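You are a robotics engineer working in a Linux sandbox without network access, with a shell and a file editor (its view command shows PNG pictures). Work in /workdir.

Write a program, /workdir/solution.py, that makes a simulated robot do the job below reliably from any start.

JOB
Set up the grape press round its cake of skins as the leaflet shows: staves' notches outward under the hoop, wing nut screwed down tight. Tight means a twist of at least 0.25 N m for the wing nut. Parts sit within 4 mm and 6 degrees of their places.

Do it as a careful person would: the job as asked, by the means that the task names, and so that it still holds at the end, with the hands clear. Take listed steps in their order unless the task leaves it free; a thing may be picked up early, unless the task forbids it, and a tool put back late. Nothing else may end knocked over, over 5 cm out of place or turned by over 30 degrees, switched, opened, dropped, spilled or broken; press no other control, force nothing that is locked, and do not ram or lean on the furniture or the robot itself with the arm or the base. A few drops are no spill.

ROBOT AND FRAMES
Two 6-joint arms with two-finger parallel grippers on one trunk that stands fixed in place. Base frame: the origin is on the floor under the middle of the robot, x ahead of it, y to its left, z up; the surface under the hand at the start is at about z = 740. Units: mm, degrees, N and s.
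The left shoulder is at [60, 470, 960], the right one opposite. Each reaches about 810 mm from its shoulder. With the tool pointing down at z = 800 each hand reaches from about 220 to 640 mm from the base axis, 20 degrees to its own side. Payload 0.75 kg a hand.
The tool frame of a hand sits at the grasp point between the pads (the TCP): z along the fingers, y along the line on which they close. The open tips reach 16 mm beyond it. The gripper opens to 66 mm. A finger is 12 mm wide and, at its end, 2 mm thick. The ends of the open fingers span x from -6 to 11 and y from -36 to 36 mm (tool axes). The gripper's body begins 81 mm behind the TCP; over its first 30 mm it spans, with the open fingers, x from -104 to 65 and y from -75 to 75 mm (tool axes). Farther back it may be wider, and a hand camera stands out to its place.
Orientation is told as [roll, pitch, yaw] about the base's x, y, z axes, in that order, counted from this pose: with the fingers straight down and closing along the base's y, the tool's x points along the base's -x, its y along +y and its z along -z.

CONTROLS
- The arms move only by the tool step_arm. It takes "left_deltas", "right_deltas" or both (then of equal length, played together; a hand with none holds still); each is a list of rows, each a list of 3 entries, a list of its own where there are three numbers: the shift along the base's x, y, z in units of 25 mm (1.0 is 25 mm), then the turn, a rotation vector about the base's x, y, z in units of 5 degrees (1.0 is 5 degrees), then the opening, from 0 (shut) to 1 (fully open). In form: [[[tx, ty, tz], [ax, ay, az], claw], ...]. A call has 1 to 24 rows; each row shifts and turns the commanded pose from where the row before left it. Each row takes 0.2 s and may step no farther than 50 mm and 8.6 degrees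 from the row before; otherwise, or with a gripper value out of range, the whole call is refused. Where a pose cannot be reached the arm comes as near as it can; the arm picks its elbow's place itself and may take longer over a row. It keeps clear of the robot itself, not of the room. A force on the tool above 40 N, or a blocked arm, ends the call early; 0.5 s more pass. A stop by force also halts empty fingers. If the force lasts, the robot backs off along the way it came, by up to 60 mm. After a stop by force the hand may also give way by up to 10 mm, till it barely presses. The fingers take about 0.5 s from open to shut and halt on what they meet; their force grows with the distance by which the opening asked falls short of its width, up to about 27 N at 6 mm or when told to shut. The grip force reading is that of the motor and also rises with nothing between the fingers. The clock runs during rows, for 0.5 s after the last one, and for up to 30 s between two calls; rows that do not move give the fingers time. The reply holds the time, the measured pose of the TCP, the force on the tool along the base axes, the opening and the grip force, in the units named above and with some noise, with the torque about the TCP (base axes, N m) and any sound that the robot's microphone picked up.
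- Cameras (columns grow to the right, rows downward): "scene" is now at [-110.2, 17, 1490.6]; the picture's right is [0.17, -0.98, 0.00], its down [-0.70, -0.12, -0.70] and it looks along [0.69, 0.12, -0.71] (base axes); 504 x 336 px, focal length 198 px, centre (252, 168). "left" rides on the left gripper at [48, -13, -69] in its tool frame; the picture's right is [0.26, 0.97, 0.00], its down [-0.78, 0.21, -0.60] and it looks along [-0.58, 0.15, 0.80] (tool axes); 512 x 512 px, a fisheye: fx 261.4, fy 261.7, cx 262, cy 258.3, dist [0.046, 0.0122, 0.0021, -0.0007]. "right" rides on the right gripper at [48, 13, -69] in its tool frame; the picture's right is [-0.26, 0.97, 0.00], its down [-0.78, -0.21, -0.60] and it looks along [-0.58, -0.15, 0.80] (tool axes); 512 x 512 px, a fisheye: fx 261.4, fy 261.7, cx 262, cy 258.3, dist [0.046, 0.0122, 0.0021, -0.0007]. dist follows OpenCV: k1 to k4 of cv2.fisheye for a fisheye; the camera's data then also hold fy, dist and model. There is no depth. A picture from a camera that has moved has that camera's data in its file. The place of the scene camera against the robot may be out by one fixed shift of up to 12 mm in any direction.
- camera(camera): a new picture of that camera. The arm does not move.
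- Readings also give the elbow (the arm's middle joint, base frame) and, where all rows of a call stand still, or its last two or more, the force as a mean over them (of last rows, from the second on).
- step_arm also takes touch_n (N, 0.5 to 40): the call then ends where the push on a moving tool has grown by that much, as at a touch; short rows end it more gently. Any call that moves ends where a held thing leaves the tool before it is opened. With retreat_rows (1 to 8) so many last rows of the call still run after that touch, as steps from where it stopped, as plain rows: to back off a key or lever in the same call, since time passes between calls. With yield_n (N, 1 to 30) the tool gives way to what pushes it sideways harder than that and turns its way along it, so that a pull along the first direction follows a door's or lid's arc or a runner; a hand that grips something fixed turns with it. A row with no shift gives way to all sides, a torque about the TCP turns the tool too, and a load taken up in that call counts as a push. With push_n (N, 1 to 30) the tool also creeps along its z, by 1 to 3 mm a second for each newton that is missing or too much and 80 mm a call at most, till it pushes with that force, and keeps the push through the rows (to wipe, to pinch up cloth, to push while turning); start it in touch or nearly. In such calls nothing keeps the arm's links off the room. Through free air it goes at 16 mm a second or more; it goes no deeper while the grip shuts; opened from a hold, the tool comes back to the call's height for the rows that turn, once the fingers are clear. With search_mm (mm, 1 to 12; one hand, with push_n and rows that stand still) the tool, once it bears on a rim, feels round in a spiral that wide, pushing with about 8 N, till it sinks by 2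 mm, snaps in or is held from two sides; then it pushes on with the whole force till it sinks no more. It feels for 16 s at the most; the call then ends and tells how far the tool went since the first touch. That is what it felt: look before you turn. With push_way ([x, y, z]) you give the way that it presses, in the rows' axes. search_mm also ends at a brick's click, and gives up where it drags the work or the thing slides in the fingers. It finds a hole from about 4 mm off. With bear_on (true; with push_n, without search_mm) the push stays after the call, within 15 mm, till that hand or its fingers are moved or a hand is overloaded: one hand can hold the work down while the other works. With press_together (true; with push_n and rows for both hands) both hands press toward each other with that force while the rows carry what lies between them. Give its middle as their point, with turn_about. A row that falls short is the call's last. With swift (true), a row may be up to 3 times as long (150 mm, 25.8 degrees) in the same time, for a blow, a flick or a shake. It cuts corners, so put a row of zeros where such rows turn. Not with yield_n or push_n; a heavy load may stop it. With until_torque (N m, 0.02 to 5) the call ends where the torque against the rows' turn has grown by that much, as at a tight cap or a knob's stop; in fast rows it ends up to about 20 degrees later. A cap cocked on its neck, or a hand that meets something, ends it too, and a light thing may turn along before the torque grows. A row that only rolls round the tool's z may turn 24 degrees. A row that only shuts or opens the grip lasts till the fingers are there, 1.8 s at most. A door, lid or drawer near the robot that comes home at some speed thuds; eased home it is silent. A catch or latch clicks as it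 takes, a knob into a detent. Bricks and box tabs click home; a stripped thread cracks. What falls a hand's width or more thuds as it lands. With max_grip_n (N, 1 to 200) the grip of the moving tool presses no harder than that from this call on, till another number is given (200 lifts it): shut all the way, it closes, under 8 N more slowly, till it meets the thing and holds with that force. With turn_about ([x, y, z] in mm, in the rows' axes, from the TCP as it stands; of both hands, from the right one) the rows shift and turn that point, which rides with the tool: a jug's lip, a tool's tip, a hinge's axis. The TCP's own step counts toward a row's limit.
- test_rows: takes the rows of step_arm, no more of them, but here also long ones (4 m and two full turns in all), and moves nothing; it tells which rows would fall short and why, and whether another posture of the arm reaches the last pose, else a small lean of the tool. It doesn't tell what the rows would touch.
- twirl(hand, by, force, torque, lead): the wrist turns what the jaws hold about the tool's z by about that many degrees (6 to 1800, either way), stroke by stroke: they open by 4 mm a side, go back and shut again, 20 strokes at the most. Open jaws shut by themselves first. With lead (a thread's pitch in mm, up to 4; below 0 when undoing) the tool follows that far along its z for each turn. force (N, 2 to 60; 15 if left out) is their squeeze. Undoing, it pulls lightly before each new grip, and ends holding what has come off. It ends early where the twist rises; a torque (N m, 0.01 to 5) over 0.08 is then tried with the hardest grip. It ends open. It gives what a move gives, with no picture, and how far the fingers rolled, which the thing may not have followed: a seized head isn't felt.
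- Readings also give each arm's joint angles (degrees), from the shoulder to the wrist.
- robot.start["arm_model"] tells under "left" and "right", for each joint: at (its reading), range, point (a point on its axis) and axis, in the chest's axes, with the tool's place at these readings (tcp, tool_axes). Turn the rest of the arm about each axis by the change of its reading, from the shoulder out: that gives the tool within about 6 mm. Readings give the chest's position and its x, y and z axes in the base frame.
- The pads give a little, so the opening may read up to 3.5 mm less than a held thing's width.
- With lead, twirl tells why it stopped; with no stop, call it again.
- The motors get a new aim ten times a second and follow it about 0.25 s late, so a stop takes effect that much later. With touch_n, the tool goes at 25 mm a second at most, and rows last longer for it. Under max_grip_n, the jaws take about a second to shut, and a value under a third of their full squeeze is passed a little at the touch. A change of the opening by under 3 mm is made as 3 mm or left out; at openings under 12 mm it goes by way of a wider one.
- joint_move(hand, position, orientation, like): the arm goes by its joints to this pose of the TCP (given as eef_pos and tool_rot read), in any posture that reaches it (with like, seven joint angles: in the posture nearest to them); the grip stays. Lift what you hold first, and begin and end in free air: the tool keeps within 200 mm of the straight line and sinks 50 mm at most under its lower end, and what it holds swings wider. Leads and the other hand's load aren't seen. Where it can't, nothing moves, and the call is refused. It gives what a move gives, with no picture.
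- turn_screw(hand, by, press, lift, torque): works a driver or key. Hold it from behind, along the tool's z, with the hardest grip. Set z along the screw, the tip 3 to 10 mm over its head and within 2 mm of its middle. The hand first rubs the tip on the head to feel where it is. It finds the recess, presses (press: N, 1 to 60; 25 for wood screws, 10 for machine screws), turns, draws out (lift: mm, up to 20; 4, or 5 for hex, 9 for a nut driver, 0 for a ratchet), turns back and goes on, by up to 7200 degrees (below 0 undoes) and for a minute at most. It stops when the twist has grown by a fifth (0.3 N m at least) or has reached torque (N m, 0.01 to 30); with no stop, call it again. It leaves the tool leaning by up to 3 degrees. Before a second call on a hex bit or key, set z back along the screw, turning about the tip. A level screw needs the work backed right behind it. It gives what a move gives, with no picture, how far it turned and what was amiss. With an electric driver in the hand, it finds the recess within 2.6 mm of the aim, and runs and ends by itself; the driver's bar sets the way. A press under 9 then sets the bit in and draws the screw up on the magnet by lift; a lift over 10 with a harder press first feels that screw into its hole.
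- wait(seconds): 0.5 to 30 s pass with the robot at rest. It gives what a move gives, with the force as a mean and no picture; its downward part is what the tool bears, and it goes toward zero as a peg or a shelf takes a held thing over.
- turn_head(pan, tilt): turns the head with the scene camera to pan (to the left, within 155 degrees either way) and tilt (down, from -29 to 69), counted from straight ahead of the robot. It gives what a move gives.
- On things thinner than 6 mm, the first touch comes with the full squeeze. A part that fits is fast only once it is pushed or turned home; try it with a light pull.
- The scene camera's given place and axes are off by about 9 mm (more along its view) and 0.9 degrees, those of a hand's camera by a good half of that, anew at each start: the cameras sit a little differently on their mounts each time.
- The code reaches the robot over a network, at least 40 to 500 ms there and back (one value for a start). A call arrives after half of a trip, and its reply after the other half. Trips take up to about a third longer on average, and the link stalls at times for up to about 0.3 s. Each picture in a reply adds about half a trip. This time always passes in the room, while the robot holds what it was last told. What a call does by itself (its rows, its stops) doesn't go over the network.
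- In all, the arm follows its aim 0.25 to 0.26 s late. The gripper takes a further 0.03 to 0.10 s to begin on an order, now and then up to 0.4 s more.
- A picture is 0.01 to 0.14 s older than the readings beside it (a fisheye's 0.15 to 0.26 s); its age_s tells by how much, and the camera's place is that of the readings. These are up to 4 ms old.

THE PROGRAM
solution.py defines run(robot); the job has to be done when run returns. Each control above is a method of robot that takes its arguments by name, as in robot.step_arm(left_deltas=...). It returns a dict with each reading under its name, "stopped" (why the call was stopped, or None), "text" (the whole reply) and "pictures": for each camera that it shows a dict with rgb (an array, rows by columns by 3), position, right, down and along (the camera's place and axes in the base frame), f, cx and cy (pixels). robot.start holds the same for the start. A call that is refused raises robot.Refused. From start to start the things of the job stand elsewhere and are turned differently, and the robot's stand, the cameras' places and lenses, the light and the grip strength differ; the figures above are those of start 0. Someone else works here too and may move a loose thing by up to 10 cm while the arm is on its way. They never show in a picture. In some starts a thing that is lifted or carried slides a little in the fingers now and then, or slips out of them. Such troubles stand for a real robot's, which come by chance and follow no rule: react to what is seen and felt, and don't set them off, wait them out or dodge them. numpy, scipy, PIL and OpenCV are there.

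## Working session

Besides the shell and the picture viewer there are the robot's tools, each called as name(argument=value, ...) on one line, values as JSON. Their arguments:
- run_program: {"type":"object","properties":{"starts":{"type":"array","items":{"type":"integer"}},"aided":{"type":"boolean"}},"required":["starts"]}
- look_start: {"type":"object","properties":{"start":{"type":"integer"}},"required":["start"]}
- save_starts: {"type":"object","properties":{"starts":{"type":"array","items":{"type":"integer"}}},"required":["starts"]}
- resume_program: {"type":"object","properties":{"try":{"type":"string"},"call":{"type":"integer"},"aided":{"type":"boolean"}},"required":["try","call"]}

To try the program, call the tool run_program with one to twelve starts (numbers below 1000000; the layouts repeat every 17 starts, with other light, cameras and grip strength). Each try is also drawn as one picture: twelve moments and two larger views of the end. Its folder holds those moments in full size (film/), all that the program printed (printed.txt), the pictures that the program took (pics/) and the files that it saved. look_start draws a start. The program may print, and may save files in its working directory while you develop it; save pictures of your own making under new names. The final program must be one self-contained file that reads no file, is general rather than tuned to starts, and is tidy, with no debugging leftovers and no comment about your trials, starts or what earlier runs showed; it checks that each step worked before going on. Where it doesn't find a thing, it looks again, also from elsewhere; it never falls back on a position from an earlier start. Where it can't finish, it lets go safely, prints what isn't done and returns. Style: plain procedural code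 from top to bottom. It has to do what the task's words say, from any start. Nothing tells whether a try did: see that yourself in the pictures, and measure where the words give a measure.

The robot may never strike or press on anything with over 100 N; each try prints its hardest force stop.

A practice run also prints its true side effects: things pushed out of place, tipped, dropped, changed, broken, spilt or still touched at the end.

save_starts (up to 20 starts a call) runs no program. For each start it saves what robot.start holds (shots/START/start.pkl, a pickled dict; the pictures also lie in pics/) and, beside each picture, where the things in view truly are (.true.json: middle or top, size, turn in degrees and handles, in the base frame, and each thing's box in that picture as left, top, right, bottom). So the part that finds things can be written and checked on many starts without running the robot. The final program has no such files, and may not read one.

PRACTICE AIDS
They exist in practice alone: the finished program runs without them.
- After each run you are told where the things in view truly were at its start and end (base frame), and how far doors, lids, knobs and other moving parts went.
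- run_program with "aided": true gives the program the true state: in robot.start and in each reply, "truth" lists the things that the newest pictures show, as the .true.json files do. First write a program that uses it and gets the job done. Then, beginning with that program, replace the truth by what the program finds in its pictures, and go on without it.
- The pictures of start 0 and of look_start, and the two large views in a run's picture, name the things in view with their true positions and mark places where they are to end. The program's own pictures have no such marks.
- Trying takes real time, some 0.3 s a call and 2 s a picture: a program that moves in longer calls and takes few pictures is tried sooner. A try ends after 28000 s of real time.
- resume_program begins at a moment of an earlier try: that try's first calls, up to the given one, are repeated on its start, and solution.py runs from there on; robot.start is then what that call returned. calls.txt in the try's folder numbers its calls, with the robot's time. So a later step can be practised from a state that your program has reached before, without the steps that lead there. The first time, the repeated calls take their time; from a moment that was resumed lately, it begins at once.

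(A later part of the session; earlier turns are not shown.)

```bash
cd /workdir; sed -n 1,330p src/d_vision.py
```

```text
# ------------------------------------------------------------------ pictures

# Red against green, green against blue and brightness, as logarithms and counted
# from the table's colour: mean and spread for each stuff, in light and in shade.
TINTS = {
    "oak": [(0.25, 0.22, -0.55, 0.08, 0.15, 0.6), (0.19, 0.12, -0.1, 0.06, 0.1, 0.4),
            (0.34, 0.36, -1.3, 0.07, 0.18, 0.5)],
    "dark": [(0.17, 0.02, -0.47, 0.07, 0.12, 0.35), (0.29, 0.3, -1.25, 0.09, 0.18, 0.55)],
    "brass": [(0.06, 0.65, 0.1, 0.08, 0.2, 0.6), (0.17, 0.92, -0.7, 0.08, 0.25, 0.6)],
    "iron": [(-0.06, -0.16, -0.5, 0.06, 0.08, 0.35), (0, -0.08, -1.2, 0.12, 0.16, 0.55)],
    "red": [(0.7, -0.2, -0.4, 0.3, 0.15, 0.7), (0.95, 0, -1.4, 0.25, 0.2, 0.7)],
    "pine": [(0.06, 0.22, 0.1, 0.05, 0.09, 0.55), (0.11, 0.36, -0.65, 0.05, 0.1, 0.45)],
    "cake": [(0.25, -0.42, -0.5, 0.15, 0.15, 0.6)],
    "steel": [(-0.15, -0.25, 0.2, 0.1, 0.12, 0.8)],
    "rack": [(0.1, 0.17, 0.2, 0.05, 0.08, 0.5)],
    "finger": [(-0.15, -0.25, -0.9, 0.12, 0.15, 0.7)],
    "table": [(0, 0, 0, 0.05, 0.1, 0.6)],
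    "paper": [(-0.12, -0.17, 0.8, 0.06, 0.08, 0.3)],
    "blue": [(-0.65, -0.75, -0.3, 0.25, 0.25, 0.7)]}


def pixel(pic, points):
    """Where points of the camera's frame fall in the fisheye picture."""
    r = np.hypot(points[..., 0], points[..., 1]) + 1e-9
    angle = np.arctan2(r, points[..., 2])
    scale = angle * np.polyval(pic.bend, np.minimum(angle, 1.6) ** 2) / r
    return pic.centre + pic.focal * scale[..., None] * points[..., :2]


def sight(pic, uv):
    """The unit rays through these pixels."""
    xy = (uv - pic.centre) / pic.focal
    angle = bent = norm(xy, axis=-1, keepdims=True) + 1e-9
    for _ in range(6):
        angle = bent / np.polyval(pic.bend, angle ** 2)
    return np.concatenate([xy * np.sin(angle) / bent, np.cos(angle)], -1)


def in_picture(pic, uv):
    return ((uv > 3) & (uv < pic.size - 4)).all(-1) & (norm(uv - pic.centre, axis=-1) < 292)


def sample(image, uv):
    flat = uv.astype("f4").reshape(len(uv), -1, 2)
    values = cv2.remap(image, flat[..., 0], flat[..., 1], cv2.INTER_LINEAR,
                       borderMode=cv2.BORDER_REPLICATE)
    return values.reshape(uv.shape[:-1] + image.shape[2:])


def table_colour(pic, tint):
    grid = np.mgrid[250:650:6, -500:500:6, TABLE:TABLE + 1].reshape(3, -1).T
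    uv = pixel(pic, apply(inv(where(pic.camera)), grid))
    colours = sample(tint, uv[in_picture(pic, uv)])
    colours = colours[colours[:, 2] > np.median(colours[:, 2]) - 0.4]
    near = np.abs(colours[:, :2] - np.median(colours[:, :2], 0)).max(1) < 0.07
    return np.median(colours[near], 0)


def take_picture(arm):
    shot = world.robot.camera(camera=arm.side)["pictures"][arm.side]
    rgb = shot["rgb"].astype("f4")
    fade_play(arm)
    pic = SimpleNamespace(
        arm=arm, camera=arm.camera, size=np.array(rgb.shape[1::-1]), maps={},
        centre=np.array([shot["cx"], shot["cy"]]), focal=np.array([shot["f"], shot["fy"]]),
        bend=np.r_[shot["dist"][::-1], 1], smooth=cv2.GaussianBlur(rgb, (0, 0), 0.6),
        hand=fingertips(arm.width + 1) + finger_roots(arm.width))
    logs = np.log(cv2.GaussianBlur(rgb, (0, 0), 0.8) + 3)
    tint = np.dstack([logs[..., 0] - logs[..., 1], logs[..., 1] - logs[..., 2], logs.mean(2)])
    if arm.white is None:
        arm.white = table_colour(pic, tint)
    pic.tint = tint - arm.white
    return pic


def likeness(pic, stuff, blur=0):
    """For each pixel, from 0 to 1, how much its colour is that of the stuff."""
    if (stuff, blur) not in pic.maps:
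        if blur:
            pic.maps[stuff, blur] = cv2.GaussianBlur(likeness(pic, stuff), (0, 0), blur)
        else:
            off = np.min([np.square((pic.tint - tint[:3]) / tint[3:]) @ np.full(3, 1 / 3, "f4")
                          for tint in np.float32(TINTS[stuff])], 0)
            pic.maps[stuff, blur] = 1 / (1 + off * off * off)
    return pic.maps[stuff, blur]


# ------------------------------------------------------------------ fitting shapes

SURE_OF_FACING = 12


def crossing(solid, origin, rays):
    """Where rays enter and leave a convex solid, and the faces that they cross."""
    slope = rays @ solid.normals.T
    t = (solid.offsets - solid.normals @ origin) / np.where(np.abs(slope) < 1e-9, 1e-9, slope)
    enter, leave = np.where(slope < 0, t, -1e9), np.where(slope >= 0, t, 1e9)
    i, j, row = enter.argmax(1), leave.argmin(1), np.arange(len(rays))
    return enter[row, i], leave[row, j], solid.normals[i], -solid.normals[j]


def cast(scene, rays):
    """What the rays meet first among (solids, pose): depth, normal, stuff, index."""
    depth, normal = np.full(len(rays), 1e9), np.zeros((len(rays), 3))
    stuff, owner = np.full(len(rays), "", "U6"), np.full(len(rays), -1)
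    for index, (solids, T) in enumerate(scene):
        origin, local = -T[:3, 3] @ T[:3, :3], rays @ T[:3, :3]
        for solid in solids:
            way = solid.middle - origin
            limit = way @ way - solid.radius ** 2
            hit = np.flatnonzero(local @ way > (np.sqrt(limit) if limit > 0 else -1e9))
            if not len(hit):
                continue
            t, end, face, _ = crossing(solid, origin, local[hit])
            met = (t < end) & (t > 0)
            hit, t, end, face = hit[met], t[met], end[met], face[met]
            for hole in solid.holes:
                enter, leave, _, wall = crossing(hole, origin, local[hit])
                through = (enter <= t + 1e-3) & (leave > t)
                t[through], face[through] = leave[through], wall[through]
            first = t < np.minimum(end, depth[hit]) - 1e-3
            hit = hit[first]
            depth[hit], normal[hit] = t[first], face[first] @ T[:3, :3].T
            stuff[hit], owner[hit] = solid.stuff, index
    return depth, normal, stuff, owner


def outline(pic, solids, T, others, spacing):
    """Points on the visible edges of a shape, with the stuff on their two sides."""
    edges = np.vstack([solid.edges for solid in solids])
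    eye = -T[:3, 3] @ T[:3, :3]
    facing = ((eye - edges[:, :1]) * edges[:, 2:]).sum(2)
    sharp = (edges[:, 2] * edges[:, 3]).sum(1) < 0.9
    used = sharp | (facing.prod(1) < 0)
    edges, sharp = edges[used], sharp[used]
    ends = pixel(pic, apply(T, edges[:, :2]))
    run = np.r_[0, np.cumsum(np.minimum(norm(ends[:, 1] - ends[:, 0], axis=1), 500))]
    marks = np.arange(spacing / 2, run[-1], spacing)
    which = np.searchsorted(run, marks) - 1
    along = edges[which, 1] - edges[which, 0]
    points = edges[which, 0] + ((marks - run[which]) / np.diff(run)[which])[:, None] * along
    uv = pixel(pic, apply(T, points))
    across = (pixel(pic, apply(T, points + 1e-3 * along)) - uv)[:, ::-1] * [-1, 1]
    across /= norm(across, axis=1)[:, None] + 1e-12
    rays = sight(pic, np.vstack([uv - 0.3 * across, uv + 0.3 * across]))
    depth, normal, stuff, owner = [a.reshape((2, len(uv)) + a.shape[1:])
                                   for a in cast([(solids, T)] + others, rays)]
    step = ((normal[0] * normal[1]).sum(1) < 0.9) | (stuff[0] != stuff[1])
    step |= np.abs(depth[0] - depth[1]) > 6
    front = np.abs(depth.min(0) - norm(points - eye, axis=1)) < np.where(sharp[which], 2.5, 12)
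    front &= np.where(depth[0] < depth[1], owner[0], owner[1]) == 0
    seen = step & front & in_picture(pic, uv)
    points, uv = points[seen], uv[seen]
    shifts = np.stack([pixel(pic, apply(T, points + 0.01 * axis)) - uv for axis in np.eye(3)], -1)
    flow = 100 * np.concatenate([shifts, np.radians(np.cross(points[:, None], shifts))], -1)
    return SimpleNamespace(points=points, uv=uv, across=across[seen], flow=flow,
                           stuff=stuff[:, seen], own=owner[:, seen] == 0)


def contrast(pic, rim, twists, blur):
    """For each small move of the shape, how well its outline encloses its colours."""
    score = np.zeros(len(twists))
    for stuff in set(rim.stuff[rim.own].tolist()):
        side = (rim.stuff[1] == stuff) * 1.0 - (rim.stuff[0] == stuff)
        border = side != 0
        if border.any():
            uv = rim.uv[border] + np.moveaxis(rim.flow[border] @ twists.T, 2, 0)
            inward = rim.across[border] * side[border, None] * (1.5 + 0.7 * blur)
            image = likeness(pic, stuff, blur)
            gain = (sample(image, uv + inward) - sample(image, uv - inward)).sum(1)
            score += gain * (0.4 if stuff in ("iron", "steel") else 1)
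    return score


def edge_peaks(pic, rim, reach):
    """The picture's edges across each outline point: offsets and credibilities."""
    s = np.arange(-reach - 1, reach + 1.01, 0.5)
    line = rim.uv[:, None] + s[:, None] * rim.across[:, None]
    aside = 1.2 * rim.across[:, None, ::-1] * [1, -1]
    colour = sum(sample(pic.smooth, line + k * aside) for k in (-1, 0, 1)) / 3
    change, level = colour[:, 4:] - colour[:, :-4], (colour[:, 4:] + colour[:, :-4]) / 2 + 12
    length = norm(level, axis=2)
    plain = (change * level).sum(2) / length
    size = np.sqrt(np.maximum(9 * np.square(change).sum(2) - 8 * plain ** 2, 0))
    before, here, after = size[:, :-2], size[:, 1:-1], size[:, 2:]
    peak = (here > before) & (here >= after)
    offset = s[3:-3] + peak * 0.25 * (before - after) / np.minimum(before - 2 * here + after, -1e-9)
    credit = peak * np.clip((here / length[:, 1:-1] - 0.03) / 0.15, 0, 1)
    for stuff in set(rim.stuff[rim.own].tolist()):
        for side, sign in ((0, -1), (1, 1)):
            mine = (rim.stuff[side] == stuff) & rim.own[side]
            if mine.any():
                spot, inward = line[mine, 3:-3], sign * rim.across[mine, None]
                inner = sample(likeness(pic, stuff), spot + 2 * inward)
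                outer = sample(likeness(pic, stuff), spot - 2.5 * inward)
                outer *= (rim.stuff[1 - side, mine] != stuff)[:, None]
                credit[mine] *= (0.15 + 0.85 * inner) * (1 - 0.7 * outer)
    return offset, credit


def rough_fit(pic, solids, T, cov, others):
    """Samples poses round T and keeps those that enclose the right colours."""
    twist, spread = np.zeros(6), cov
    for _ in range(6):
        rim = outline(pic, solids, T @ nudge(twist), others, 7)
        if len(rim.uv) < 6:
            break
        doubt = np.sqrt(np.einsum("pij,jk,pik->", rim.flow, spread, rim.flow) / len(rim.uv))
        if doubt < 2.5:
            break
        tries = world.dice.standard_normal((600, 6)) @ np.linalg.cholesky(spread).T
        score = contrast(pic, rim, tries, 5 if doubt > 16 else 3 if doubt > 7 else 1.5)
        score -= 0.15 * ((twist + tries) @ inv(cov) * (twist + tries)).sum(1)
        best = tries[np.argsort(-score)[:20]]
        twist, spread = twist + best.mean(0), 1.5 * np.cov(best.T) + 0.03 * spread
    return twist


def fit_shape(pic, solids, T, cov, others, front=-1e9):
    """Fits a shape that is expected at T, in the camera's frame, to the picture's edges."""
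    cov = cov + 1e-4 * np.eye(6)
    twist = rough_fit(pic, solids, T, cov, others)
    for blurs in ((3, 2, 1.4), (1.4, 1, 0.7)):
        rim = outline(pic, solids, T @ nudge(twist), others, 3)
        if len(rim.uv) < 15:
            return None
        offset, credit = edge_peaks(pic, rim, int(2.5 * blurs[0]) + 1)
        credit *= rim.points[:, 2:] > front
        slope, step = (rim.across[:, :, None] * rim.flow).sum(1), np.zeros(6)
        for blur in np.repeat(blurs, 3):
            odds = credit * np.exp(-0.5 * np.square((offset - (slope @ step)[:, None]) / blur))
            total = odds.sum(1) + 1e-9
            trust, error = total / (total + 0.12), (odds * offset).sum(1) / total
            votes = trust * np.where((rim.stuff == "steel").any(0), 4, 1) / max(blur, 1) ** 2
            weight, pull = slope.T @ (slope * votes[:, None]), slope.T @ (votes * error)
            step = solve(weight + inv(cov), pull - solve(cov, twist))
        twist, pull = twist + step, pull - weight @ step
    moved_uv = rim.uv + rim.flow @ step
    fill = np.zeros(rim.own.shape)
    for side, sign in ((0, -1), (1, 1)):
        for stuff in set(rim.stuff[side, rim.own[side]].tolist()):
            inner = sample(likeness(pic, stuff), moved_uv + 1.5 * sign * rim.across)
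            fill[side] += inner * (rim.stuff[side] == stuff)
    enclosed = contrast(pic, rim, step[None], 0)[0]
    return SimpleNamespace(
        weight=weight, pull=pull, count=len(trust), view=T @ nudge(twist), edges=trust.mean(),
        fill=fill[rim.own].mean(), merit=(trust - 0.4).sum() + enclosed / 2)


def occluders(pic, sort, T, leaving=()):
    """The hand and the known things that may overlap a thing at T in the picture."""
    to_camera = inv(where(pic.camera))
    scene = [(pic.hand, inv(pic.camera.frame)), (PLATFORM.solids, to_camera)]
    way = apply(to_camera @ T, sort.middle)
    for thing in world.things:
        if not any(thing is other for other in leaving):
            view = to_camera @ where(thing)
            other = apply(view, thing.kind.middle)
            span = sort.radius / norm(way) + thing.kind.radius / norm(other)
            if norm(way / norm(way) - other / norm(other)) < 1.2 * span:
                scene.append((thing.kind.solids, view))
    return scene


def parts_on(thing):
    return [part for part in world.things if part.parent is thing]


def fit_thing(pic, thing, variant=np.eye(4), doubt=0, parts=()):
    """Fits a known thing, or one shape of it and some of the parts on it."""
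    T = where(thing)
    G = adjoint(inv(variant)) @ sway_in_view(thing, pic.camera)
    solids = thing.kind.solids + [placed(solid, part.frame)
                                  for part in parts for solid in part.kind.solids]
    return fit_shape(pic, solids, inv(where(pic.camera)) @ T @ variant,
                     G @ world.cov @ G.T + doubt, occluders(pic, thing.kind, T, [thing, *parts]))


def convincing(fit, edges=0.46, fill=0.45):
    return fit is not None and fit.edges > edges and fit.fill > fill


def lookalikes(thing):
    """The turns of a loose or held thing that leave its outline much the same."""
    if thing.parent is world.base or thing.kind not in (STAVE, HOOP):
        return []
    if thing.kind is HOOP:
        return [spin(z=yaw) for yaw in (45, 90, 135)]
    axes = np.eye(3) if where(thing)[2, 2] < 0.95 else [UP]
    return [pose(STAVE.middle, 180 * axis) @ pose(-STAVE.middle) for axis in axes]


def best_variant(pic, thing, variants, doubt=0):
    """The best fit among these turns of a thing, and that turn."""
    fits = [fit_thing(pic, thing, variant, doubt) for variant in variants]
    best = np.argmax([fit.merit if fit else -np.inf for fit in fits])
    return fits[best], variants[best]


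def check_facing(pic, thing, fit):
    """Weighs the fit of a thing against its lookalikes, and turns it if one fits better."""
    rival, turn = best_variant(pic, thing, lookalikes(thing))
    if rival and (thing.parent or max(fit.edges, rival.edges) > 0.5):
        thing.facing += fit.merit - rival.merit
    if thing.facing >= 0:
        return fit
    level = thing.parent is None and lies_flat(thing)
    spread = [3, 3, 0.5, 0.5, 0.5, 3] if level else [2, 2, 2, 3, 3, 3]
    put(thing, where(thing) @ turn, thing.parent, spread)
    thing.facing = -thing.facing
    return fit_thing(pic, thing)


def track(pic, thing, doubts=(), parts=()):
    """Fits a known thing to the picture and, if it is there, updates the filter.

    Doubts are covariances of moves that it may have made; one is taken if it fits much better.
    """
    bar = (0.32 if parts else 0.39, 0.15 if is_arm(thing.parent) else 0.3) if doubts else ()
    fit, taken = fit_thing(pic, thing, parts=parts), 0
    for doubt in doubts:
        rival = fit_thing(pic, thing, doubt=doubt, parts=parts)
        if convincing(rival, *bar) and (
                fit is None or rival.merit > fit.merit + abs(fit.merit) / 12 + 2):
            fit, taken = rival, doubt
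    if not convincing(fit, *bar):
        return False
    world.cov[thing.at, thing.at] += taken
```

```bash
cd /workdir; sed -n 330,630p src/d_vision.py; cat src/h_look.py
```

```text
    world.cov[thing.at, thing.at] += taken
    if lookalikes(thing) and thing.facing < 3 * SURE_OF_FACING:
        fit = check_facing(pic, thing, fit)
        if not convincing(fit, *bar):
            return False
    absorb(thing, pic.camera, fit, 1.0 if parts else 0.14)
    thing.misses, thing.sightings = 0, thing.sightings + 1
    return True


def calibrate_mount(pic):
    """Finds how the camera sits on the hand from where it sees the fingertips."""
    tips = SimpleNamespace(frame=np.eye(4), parent=pic.arm, at=new_unknowns(np.zeros(6)))
    G = sway_in_view(tips, pic.camera)
    fits = [fit_shape(pic, fingertips(pic.arm.width), inv(pic.camera.frame),
                      G @ world.cov @ G.T, [], front=-20) for _ in range(3)]
    absorb(tips, pic.camera, max(fits, key=lambda fit: fit.merit))


# ------------------------------------------------------------------ finding things

CELLS = np.mgrid[200:780:35, -620:621:35, TABLE + 15:TABLE + 16].reshape(3, -1).T
ASKEW = [4, 4, 4, 7, 7, 7]


def unexplained(pic, stuff, leaving):
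    """The likeness to a stuff, made neutral where the hand and known things are."""
    image = likeness(pic, stuff, 1).copy()
    to_camera = inv(where(pic.camera))
    scene = [(thing.kind.solids, to_camera @ where(thing)) for thing in world.things
             if not any(thing is other for other in leaving)]
    mask = np.zeros(image.shape, "u1")
    for solids, T in scene + [(pic.hand, inv(pic.camera.frame))]:
        for solid in solids:
            if solid.stuff == "rack" and stuff == "oak":
                continue
            points = apply(T, np.linspace(solid.edges[:, 0], solid.edges[:, 1], 6).reshape(-1, 3))
            points = points[points[:, 2] > 0]
            if len(points):
                cv2.fillConvexPoly(mask, cv2.convexHull(pixel(pic, points).astype("i4")), 1)
    image[cv2.dilate(mask, np.ones((3, 3))) > 0] = 0.25
    return image


def candidates(pic, sort, rest, area, leaving=()):
    """Places on the table where the colours suggest a thing of this kind."""
    cell = max(3.0, sort.radius / 25)
    xs, ys = np.arange(area[0], area[1], cell), np.arange(area[2], area[3], cell)
    middle = apply(rest, sort.middle) * [1, 1, 0]
    body = apply(rest, sort.marks) - middle
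    levels = np.quantile(body[:, 2], [0.15, 0.4, 0.65, 0.9])
    layer_of = np.abs(body[:, 2:] - levels).argmin(1)
    image, to_camera = unexplained(pic, sort.stuff, leaving), inv(where(pic.camera))
    layers = []
    for level in levels:
        grid = np.stack(np.meshgrid(xs, ys, [TABLE + level], indexing="ij"), -1)[:, :, 0]
        uv = pixel(pic, apply(to_camera, grid))
        layers.append(np.where(in_picture(pic, uv), sample(image, uv), 0.1).astype("f4"))
    half = int(sort.radius / cell) + 2
    yaws = np.arange(0, sort.turns, 15)
    scores = np.zeros((len(yaws), len(xs), len(ys)), "f4")
    for score, yaw in zip(scores, yaws):
        cells = np.round(apply(spin(z=yaw), body)[:, :2] / cell).astype(int) + half
        for k, layer in enumerate(layers):
            kernel = np.zeros((2 * half + 1,) * 2, "f4")
            np.add.at(kernel, tuple(cells[layer_of == k].T), 1 / len(body))
            score += cv2.filter2D(layer, -1, kernel, borderType=cv2.BORDER_CONSTANT)
    best = scores.max(0)
    peaks = np.argwhere((best == cv2.dilate(best, np.ones((9, 9)))) & (best > 0.42))
    return [(best[i, j], pose((xs[i], ys[j], TABLE), (0, 0, yaws[scores[:, i, j].argmax()]))
             @ moved(rest, -middle)) for i, j in peaks]


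def best_turn(pic, sort, T, spread, leaving=()):
    """Tries a thing near T at all yaws, and gives the best fit of all."""
    to_camera, others = inv(where(pic.camera)), occluders(pic, sort, T, leaving)
    axis = pose(apply(T, sort.middle))
    step = max(30, sort.turns / 8) if sort.turns > 45 else 15
    tries = []
    for yaw in np.arange(0, sort.turns, step):
        turned = axis @ spin(z=yaw) @ inv(axis) @ T
        cov = upright_spread(sort, turned, np.r_[spread[:5], step / 3]) + 1e-4 * np.eye(6)
        rim = outline(pic, sort.solids, to_camera @ turned, others, 5)
        if len(rim.uv) >= 10:
            twists = world.dice.standard_normal((300, 6)) @ np.linalg.cholesky(cov).T
            tries.append((contrast(pic, rim, twists, 1.5).max(), turned, cov))
    tries.sort(key=lambda entry: -entry[0])
    fits = [fit_shape(pic, sort.solids, to_camera @ turned, cov, others)
            for _, turned, cov in tries[:4]]
    return max(filter(None, fits), key=lambda fit: fit.merit, default=None)


def clues_in(pic, sort):
    """What a picture tells of a missing thing: the depth of the known scene, the likeness to its
    stuff where no known thing accounts for that, and places where its middle may be."""
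    eye = where(pic.camera)
    uv = np.stack(np.meshgrid(*[np.arange(1.5, side, 4) for side in pic.size]), -1)
    rays = sight(pic, uv.reshape(-1, 2))
    scene = [(pic.hand, inv(pic.camera.frame)), ([TABLE_TOP], inv(eye))]
    scene += [(thing.kind.solids, inv(eye) @ where(thing)) for thing in world.things]
    depth, _, stuff, _ = cast(scene, rays)
    alike = np.isin(stuff, ["oak", "dark"] if sort in (STAVE, BLOCK) else [sort.stuff])
    alike = cv2.dilate(alike.reshape(uv.shape[:2]).astype("u1"), np.ones((2, 2))) > 0
    image = np.where(alike | ~in_picture(pic, uv), 0.2, sample(likeness(pic, sort.stuff, 1.5), uv))
    odds = cv2.blur(image, (3, 3)).ravel() ** 4 * (depth > 110) * (depth < range_of(sort)) + 1e-12
    some = world.dice.choice(len(rays), 5000, p=odds / odds.sum())
    far = depth[some] - world.dice.uniform(0, 1, len(some)) ** 2 * sort.radius - 5
    return SimpleNamespace(pic=pic, to_camera=inv(eye), image=image, middles=apply(
        eye, rays[some] * far[:, None]), depth=depth.reshape(image.shape).astype("f4"))


def colour_at(clue, points):
    """The likeness that a picture shows at these points, or a neutral one where they are hidden."""
    local = apply(clue.to_camera, points).astype("f4")
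    uv = (pixel(clue.pic, local) - 1.5) / 4
    return np.where(norm(local, axis=-1) < sample(clue.depth, uv) + 4, sample(clue.image, uv), 0.2)


def askew_fits(pic, sort):
    """Fits of a thing that may have fallen anywhere and anyhow, led by the last few pictures."""
    clues = world.clues[sort.name] = world.clues.get(sort.name, [])[-3:] + [clues_in(pic, sort)]
    body = sort.cloud[::len(sort.cloud) // 45] - sort.middle
    shells = np.vstack([body * (1 - 3 / np.ptp(body, 0)), body * (1 + 18 / np.ptp(body, 0))])
    weights = np.repeat([1, -0.8], len(body)) / len(body)

    def score(middles, turns):
        points = middles[:, None] + shells @ turns.as_matrix().swapaxes(1, 2)
        return sum(colour_at(clue, points) for clue in clues) @ weights

    middles = clues[-1].middles
    turns = Rotation.from_quat(world.dice.normal(size=(len(middles), 4)))
    best = np.argsort(-score(middles, turns))[:30]
    for spread in (10, 7, 5, 3, 2):
        parents = np.repeat(best, 50)
        steps = world.dice.normal(0, spread, (len(parents), 6))
        steps[::50] = 0
        middles = middles[parents] + steps[:, :3]
        turns = Rotation.from_rotvec(np.radians(3 * steps[:, 3:])) * turns[parents]
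        scores = score(middles, turns)
        best = scores.reshape(-1, 50).argmax(1) + np.arange(0, len(parents), 50)
    fits = []
    for index in best[np.argsort(-scores[best])[:8]]:
        T = pose(middles[index], np.degrees(turns[index].as_rotvec())) @ pose(-sort.middle)
        fits.append(fit_shape(pic, sort.solids, clues[-1].to_camera @ T,
                              upright_spread(sort, T, ASKEW), occluders(pic, sort, T)))
    return fits


def overlaps(sort, T, thing):
    points = apply(inv(where(thing)) @ T, sort.cloud[::5])
    return (distance_to(thing.kind, points) < 1).mean() > 0.3


def mistaken(pic, sort, T, merit):
    """Whether what was taken for a lying stave fits better as a block, or the other way round."""
    if sort not in (STAVE, BLOCK) or (sort is STAVE and T[2, 2] > 0.9):
        return False
    other, rests = (BLOCK, BLOCK.rests) if sort is STAVE else (STAVE, STAVE.rests[1:])
    shifts = [(apply(T, sort.middle) - apply(rest, other.middle)) * [1, 1, 0] for rest in rests]
    fits = [best_turn(pic, other, moved(rest, shift + TABLE * UP), np.array([6, 6, 2, 0.7, 0.7, 8]))
            for rest, shift in zip(rests, shifts)]
    return any(fit.merit > merit for fit in fits if fit)


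def seek(pic, sort, wanted):
    """Adds up to so many new things of this kind that the picture shows."""
    camera, area = where(pic.camera), (world.table_edge, *TABLE_AREA[1:])
    places = sorted(((score - 0.1 * (rest is not sort.rests[0]), T) for rest in sort.rests
                     for score, T in candidates(pic, sort, rest, area)
                     if norm(T[:3, 3] - camera[:3, 3]) < range_of(sort)), key=lambda p: -p[0])
    doubt = max(5, sort.radius / 12)
    fits = [best_turn(pic, sort, T, np.array([doubt, doubt, 2, 0.7, 0.7, 8]))
            for _, T in places[:2 * wanted + 3]]
    may_have_fallen = world.at_work and sort.grips
    fits += askew_fits(pic, sort) if may_have_fallen else []
    for fit in sorted((fit for fit in fits if convincing(fit, 0.56)), key=lambda fit: -fit.merit):
        T = camera @ fit.view
        on_table = apply(T, sort.middle)[0] > world.table_edge
        free = not any(overlaps(sort, T, thing) for thing in world.things)
        if wanted and on_table and free and not mistaken(pic, sort, T, fit.merit):
            thing = new_thing(sort, T)
            world.things.append(thing)
            if may_have_fallen:
                put(thing, T, None, ASKEW)
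            else:
                put(thing, resting(sort, T), None, [1.6 * doubt, 1.6 * doubt, 0.3, 0.2, 0.2, 4])
            if track(pic, thing):
                wanted -= 1
            else:
                world.things.pop()


def range_of(sort):
    """How far off a thing of this kind can still be made out."""
    return 380 + 2.5 * sort.radius + 300 * (sort is JUG)


def nearest_rest(sort, T):
    return max(sort.rests, key=lambda R: R[2, :3] @ T[2, :3])


def resting(sort, T):
    """The pose nearest to T in which the thing lies squarely on the table."""
    rest = nearest_rest(sort, T)
    level = spin(z=heading((T @ inv(rest))[:3, 0])) @ rest
    shift = apply(T, sort.middle) - apply(level, sort.middle)
    return moved(level, (shift[0], shift[1], TABLE))


def lies_flat(thing):
    """Whether a loose thing lies squarely on the table."""
    T = where(thing)
    off = gap(inv(resting(thing.kind, T) @ pose(thing.kind.middle)) @ T @ pose(thing.kind.middle))
    return norm(off[:3]) < 2.5 and norm(off[3:]) < 4


def find_base(pic):
    """Finds the press base anywhere in the picture, even with an uncalibrated arm."""
    base = world.base
    press = [base] + parts_on(base)
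    places = sorted(candidates(pic, BASE, np.eye(4), TABLE_AREA, press), key=lambda p: -p[0])
    fits = [best_turn(pic, BASE, T, np.array([10, 10, 15, 3, 3, 8]), press) for _, T in places[:2]]
    fit = max(filter(convincing, fits), key=lambda fit: fit.merit, default=None)
    if fit is None:
        return False
    T = where(pic.camera) @ fit.view
    yaw = heading((inv(where(base)) @ T)[:3, 0])
    fit.view = fit.view @ spin(z=wrap(yaw, 45) - yaw)
    loosen(base, [50, 50, 0, 0, 0, 10])
    fit.weight, fit.pull = np.diag([0.1, 0.1, 0.1, 1, 1, 1]), np.zeros(6)
    absorb(base, pic.camera, fit)
    return track(pic, base, parts=parts_on(base))


def note_table_edge(pic):
    """Adds to the evidence for where, ahead of the robot, the table's colour begins."""
    grid = np.moveaxis(np.mgrid[130:430:3, -450:450:10, TABLE:TABLE + 1][..., 0], 0, -1)
    uv = pixel(pic, apply(inv(where(pic.camera)), grid))
    seen = in_picture(pic, uv)
    world.edge_votes += np.array([seen * (sample(likeness(pic, "table"), uv) > 0.5), seen]).sum(2)
    share = world.edge_votes[0] / (world.edge_votes[1] + 20)
    world.table_edge = grid[np.argmax(share > 0.45 * share.max()), 0, 0]


def in_sight(pic, thing, farthest):
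    """The share of a thing that the picture should show."""
    T = where(thing)
    points = apply(inv(where(pic.camera)) @ T, thing.kind.cloud[::len(thing.kind.cloud) // 40])
    distance = norm(points, axis=1)
    framed = in_picture(pic, pixel(pic, points)) & (distance < farthest)
    if not framed.any():
        return 0.0
    others = occluders(pic, thing.kind, T, [thing] + parts_on(thing))
    depth = cast(others, points / distance[:, None])[0]
    return (framed & (depth > distance - 3)).mean()


def things_of(sort):
    return [thing for thing in world.things if thing.kind is sort]


def seated(sort):
    return [part for part in parts_on(world.base) if part.kind is sort]


def loose_parts(sort=None):
    return [thing for thing in world.things
            if thing.kind.grips and thing.parent is None and sort in (None, thing.kind)]


def forget(thing):
    """Gives a thing up as gone. It will be sought first about where it was."""
    world.things = [other for other in world.things if other is not thing]
    world.unseen |= norm((CELLS - middle_of(thing))[:, :2], axis=1) < 170
    world.searched = False


def take_stock(pic):
    """Follows the known things in a picture, drops those that are gone, and seeks the missing."""
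    eye = where(pic.camera)[:3, 3]
    for thing in sorted(world.things, key=lambda thing: norm(middle_of(thing) - eye)):
        if thing.kind is BASE or thing.parent is not None:
            continue
        share = in_sight(pic, thing, range_of(thing.kind))
        if share > 0.4 and not track(pic, thing) and share > 0.7:
            thing.misses += 1
        twins = [other for other in things_of(thing.kind) if other is not thing
                 and overlaps(thing.kind, where(thing), other)]
        if twins or thing.misses >= min(thing.sightings, 2):
            forget(thing)
    note_table_edge(pic)
    for sort, count in STOCK:
        missing = count - sum(thing.sightings > 1 for thing in things_of(sort))
        if missing > 0:
            seek(pic, sort, missing)


# ------------------------------------------------------------------ looking about

# Hand poses for the first look round, high over the table: place, azimuth, lean.
FIRST_VIEWS = [((330, 250, 1060), -45, 10), ((250, 200, 1010), -80, 0), ((450, 280, 1030), -65, 20),
               ((330, 130, 1060), -10, 15), ((300, 380, 1040), 0, 15)]


def visible(arm, tool, points, farthest, leaving=None):
    """Which of the points the arm's camera would see well from this tool pose."""
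    to_camera = inv(tool @ arm.camera.frame)
    local = apply(to_camera, points)
    distance = norm(local, axis=1)
    scene = [(fingertips(OPEN) + finger_roots(OPEN), inv(arm.camera.frame)),
             (PLATFORM.solids, to_camera)]
    scene += [(thing.kind.solids, to_camera @ where(thing))
              for thing in world.things if thing is not leaving]
    unhidden = cast(scene, local / distance[:, None])[0] > distance - 15
    return unhidden & (local[:, 2] > 0.65 * distance) & (distance < farthest)


def find_press(pic):
    """Follows the press as a whole, or finds it anew, and then measures it part by part."""
    base = world.base
    share, parts = in_sight(pic, base, 600), parts_on(base)
    if share < 0.1:
        return True
    if not track(pic, base, [doubt_of(base, [4, 4, 0, 0, 0, 3])], parts):
        if share < 0.4:
            return True
        say('  PRESS NOT SEEN')#DEV
        if not (track(pic, base, [doubt_of(base, [15, 15, 0, 0, 0, 8])] * 3, parts)
                or find_base(pic)):
            return False
    if parts and norm(middle_of(base) - where(pic.camera)[:3, 3]) < 330:
        for thing in [base] + [part for part in parts if part.kind is not STAVE]:
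            track(pic, thing)
    return True


def unsettle_press():
    """After a touch, the parts on the press may lie a little differently."""
    for part in parts_on(world.base):
        if part.kind is not STAVE:
            loosen(part, [1, 1, 0, 0, 0, 1.5])


def look_round(arm):
    """Takes a picture and brings everything that it shows up to date."""
    pic = take_picture(arm)
    if find_press(pic):
        take_stock(pic)
        world.unseen &= ~visible(arm, where(arm), CELLS, 380)
    return pic


def clear_the_way(arm):
    return all(park(other) for other in world.arms if other is not arm)


def look_at(points, thing=None, arms=None):
    """Takes a free hand's camera to where it sees most of the points, and looks."""
    middle, scene, views = points.mean(0), scene_without(), []
    for arm in arms or [arm for arm in world.arms if arm.held is None]:
        azimuths = heading(middle - arm.shoulder) + world.dice.uniform(-70, 70, 120)
        tools = np.array([
            pointing(middle, azimuth, world.dice.uniform(0, 60), world.dice.normal(0, 15))
            @ pose((0, 0, -world.dice.uniform(90, 260))) @ pose(turn=world.dice.normal(0, 10, 3))
            for azimuth in azimuths])
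        tools = tools[(strain(arm, tools) < 1.5) & (height_of(hand_points(OPEN), tools) > OVERHEAD)]
        if len(tools):
            for tool in tools[clearance(hand_points(OPEN), tools, scene) >= AMPLE][:25]:
                share = visible(arm, tool, points, 400, thing).mean()
                bother = norm(tool[:3, 3] - middle) + 0.15 * norm((tool - where(arm))[:3, 3])
                views.append((bother / 600 - share, arm, tool))
    for _, arm, tool in sorted(views, key=lambda view: view[0])[:3]:
        if clear_the_way(arm) and travel(arm, tool):
            set_opening(arm, OPEN)
            return look_round(arm)
    return None


def look_at_thing(thing):
    return look_at(apply(where(thing), thing.kind.cloud[::len(thing.kind.cloud) // 25]), thing)


def missing_kinds():
    return [sort for sort, count in STOCK if sort.grips and len(things_of(sort)) < count]


def doubtful_things():
    return [thing for thing in loose_parts() if thing.visits < 2
            and (thing.sightings < 2 or (lookalikes(thing) and thing.facing < SURE_OF_FACING))]


def search_table():
    """Looks at some large patch of the table that hasn't been seen lately."""
    near_an_arm = np.min([norm(CELLS - arm.shoulder, axis=1) for arm in world.arms], 0) < 790
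    open_table = near_an_arm & (CELLS[:, 0] > world.table_edge)
    for leaflet in things_of(LEAFLET):
        open_table &= apply(inv(where(leaflet)), CELLS)[:, 0] < 0
    open_table &= norm((CELLS - middle_of(world.base))[:, :2], axis=1) > 110
    if (world.unseen & open_table).sum() < 8:
        world.unseen[:] = True
    left = np.flatnonzero(world.unseen & open_table)
    near = norm(CELLS[left, None] - CELLS[left], axis=2) < 110
    patch = left[near[(near.sum(1) * world.dice.uniform(0.7, 1, len(left))).argmax()]]
    look_at(CELLS[patch])
    world.unseen[patch] &= world.unseen[patch].mean() < 0.8


def complete_stock(needed=None):
    """Looks closer at doubtful things and searches for missing ones, until all are found.

    A search that has failed is made again only when the needed kind has run out.
    """
    for _ in range(16):
        doubtful, missing = doubtful_things(), missing_kinds()
        if doubtful:
            doubtful[0].visits += 1
            look_at_thing(doubtful[0])
        elif missing and (not world.searched or (needed in missing and not loose_parts(needed))):
            search_table()
        else:
            break
    world.searched = True
    world.unseen &= bool(missing_kinds())


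def first_look():
    """Calibrates both hands against the press, and finds the parts."""
    for arm in world.arms:
        clear_the_way(arm)
        side, found = np.sign(arm.shoulder[1]), 0
        for place, azimuth, lean in FIRST_VIEWS:
            tool = pointing(np.array(place) * [1, side, 1], azimuth * side, lean)
            follow(arm, joint_steps([true_joints(arm), joints_for(arm, tool)]))
            if found >= 2:
                look_round(arm)
                continue
            pic = take_picture(arm)
            if not found:
                calibrate_mount(pic)
            found += (found and track(pic, world.base)) or find_base(pic)
        arm.knows_press = found > 0
    if not all(arm.knows_press for arm in world.arms):
        return False
    complete_stock()
    return True
```

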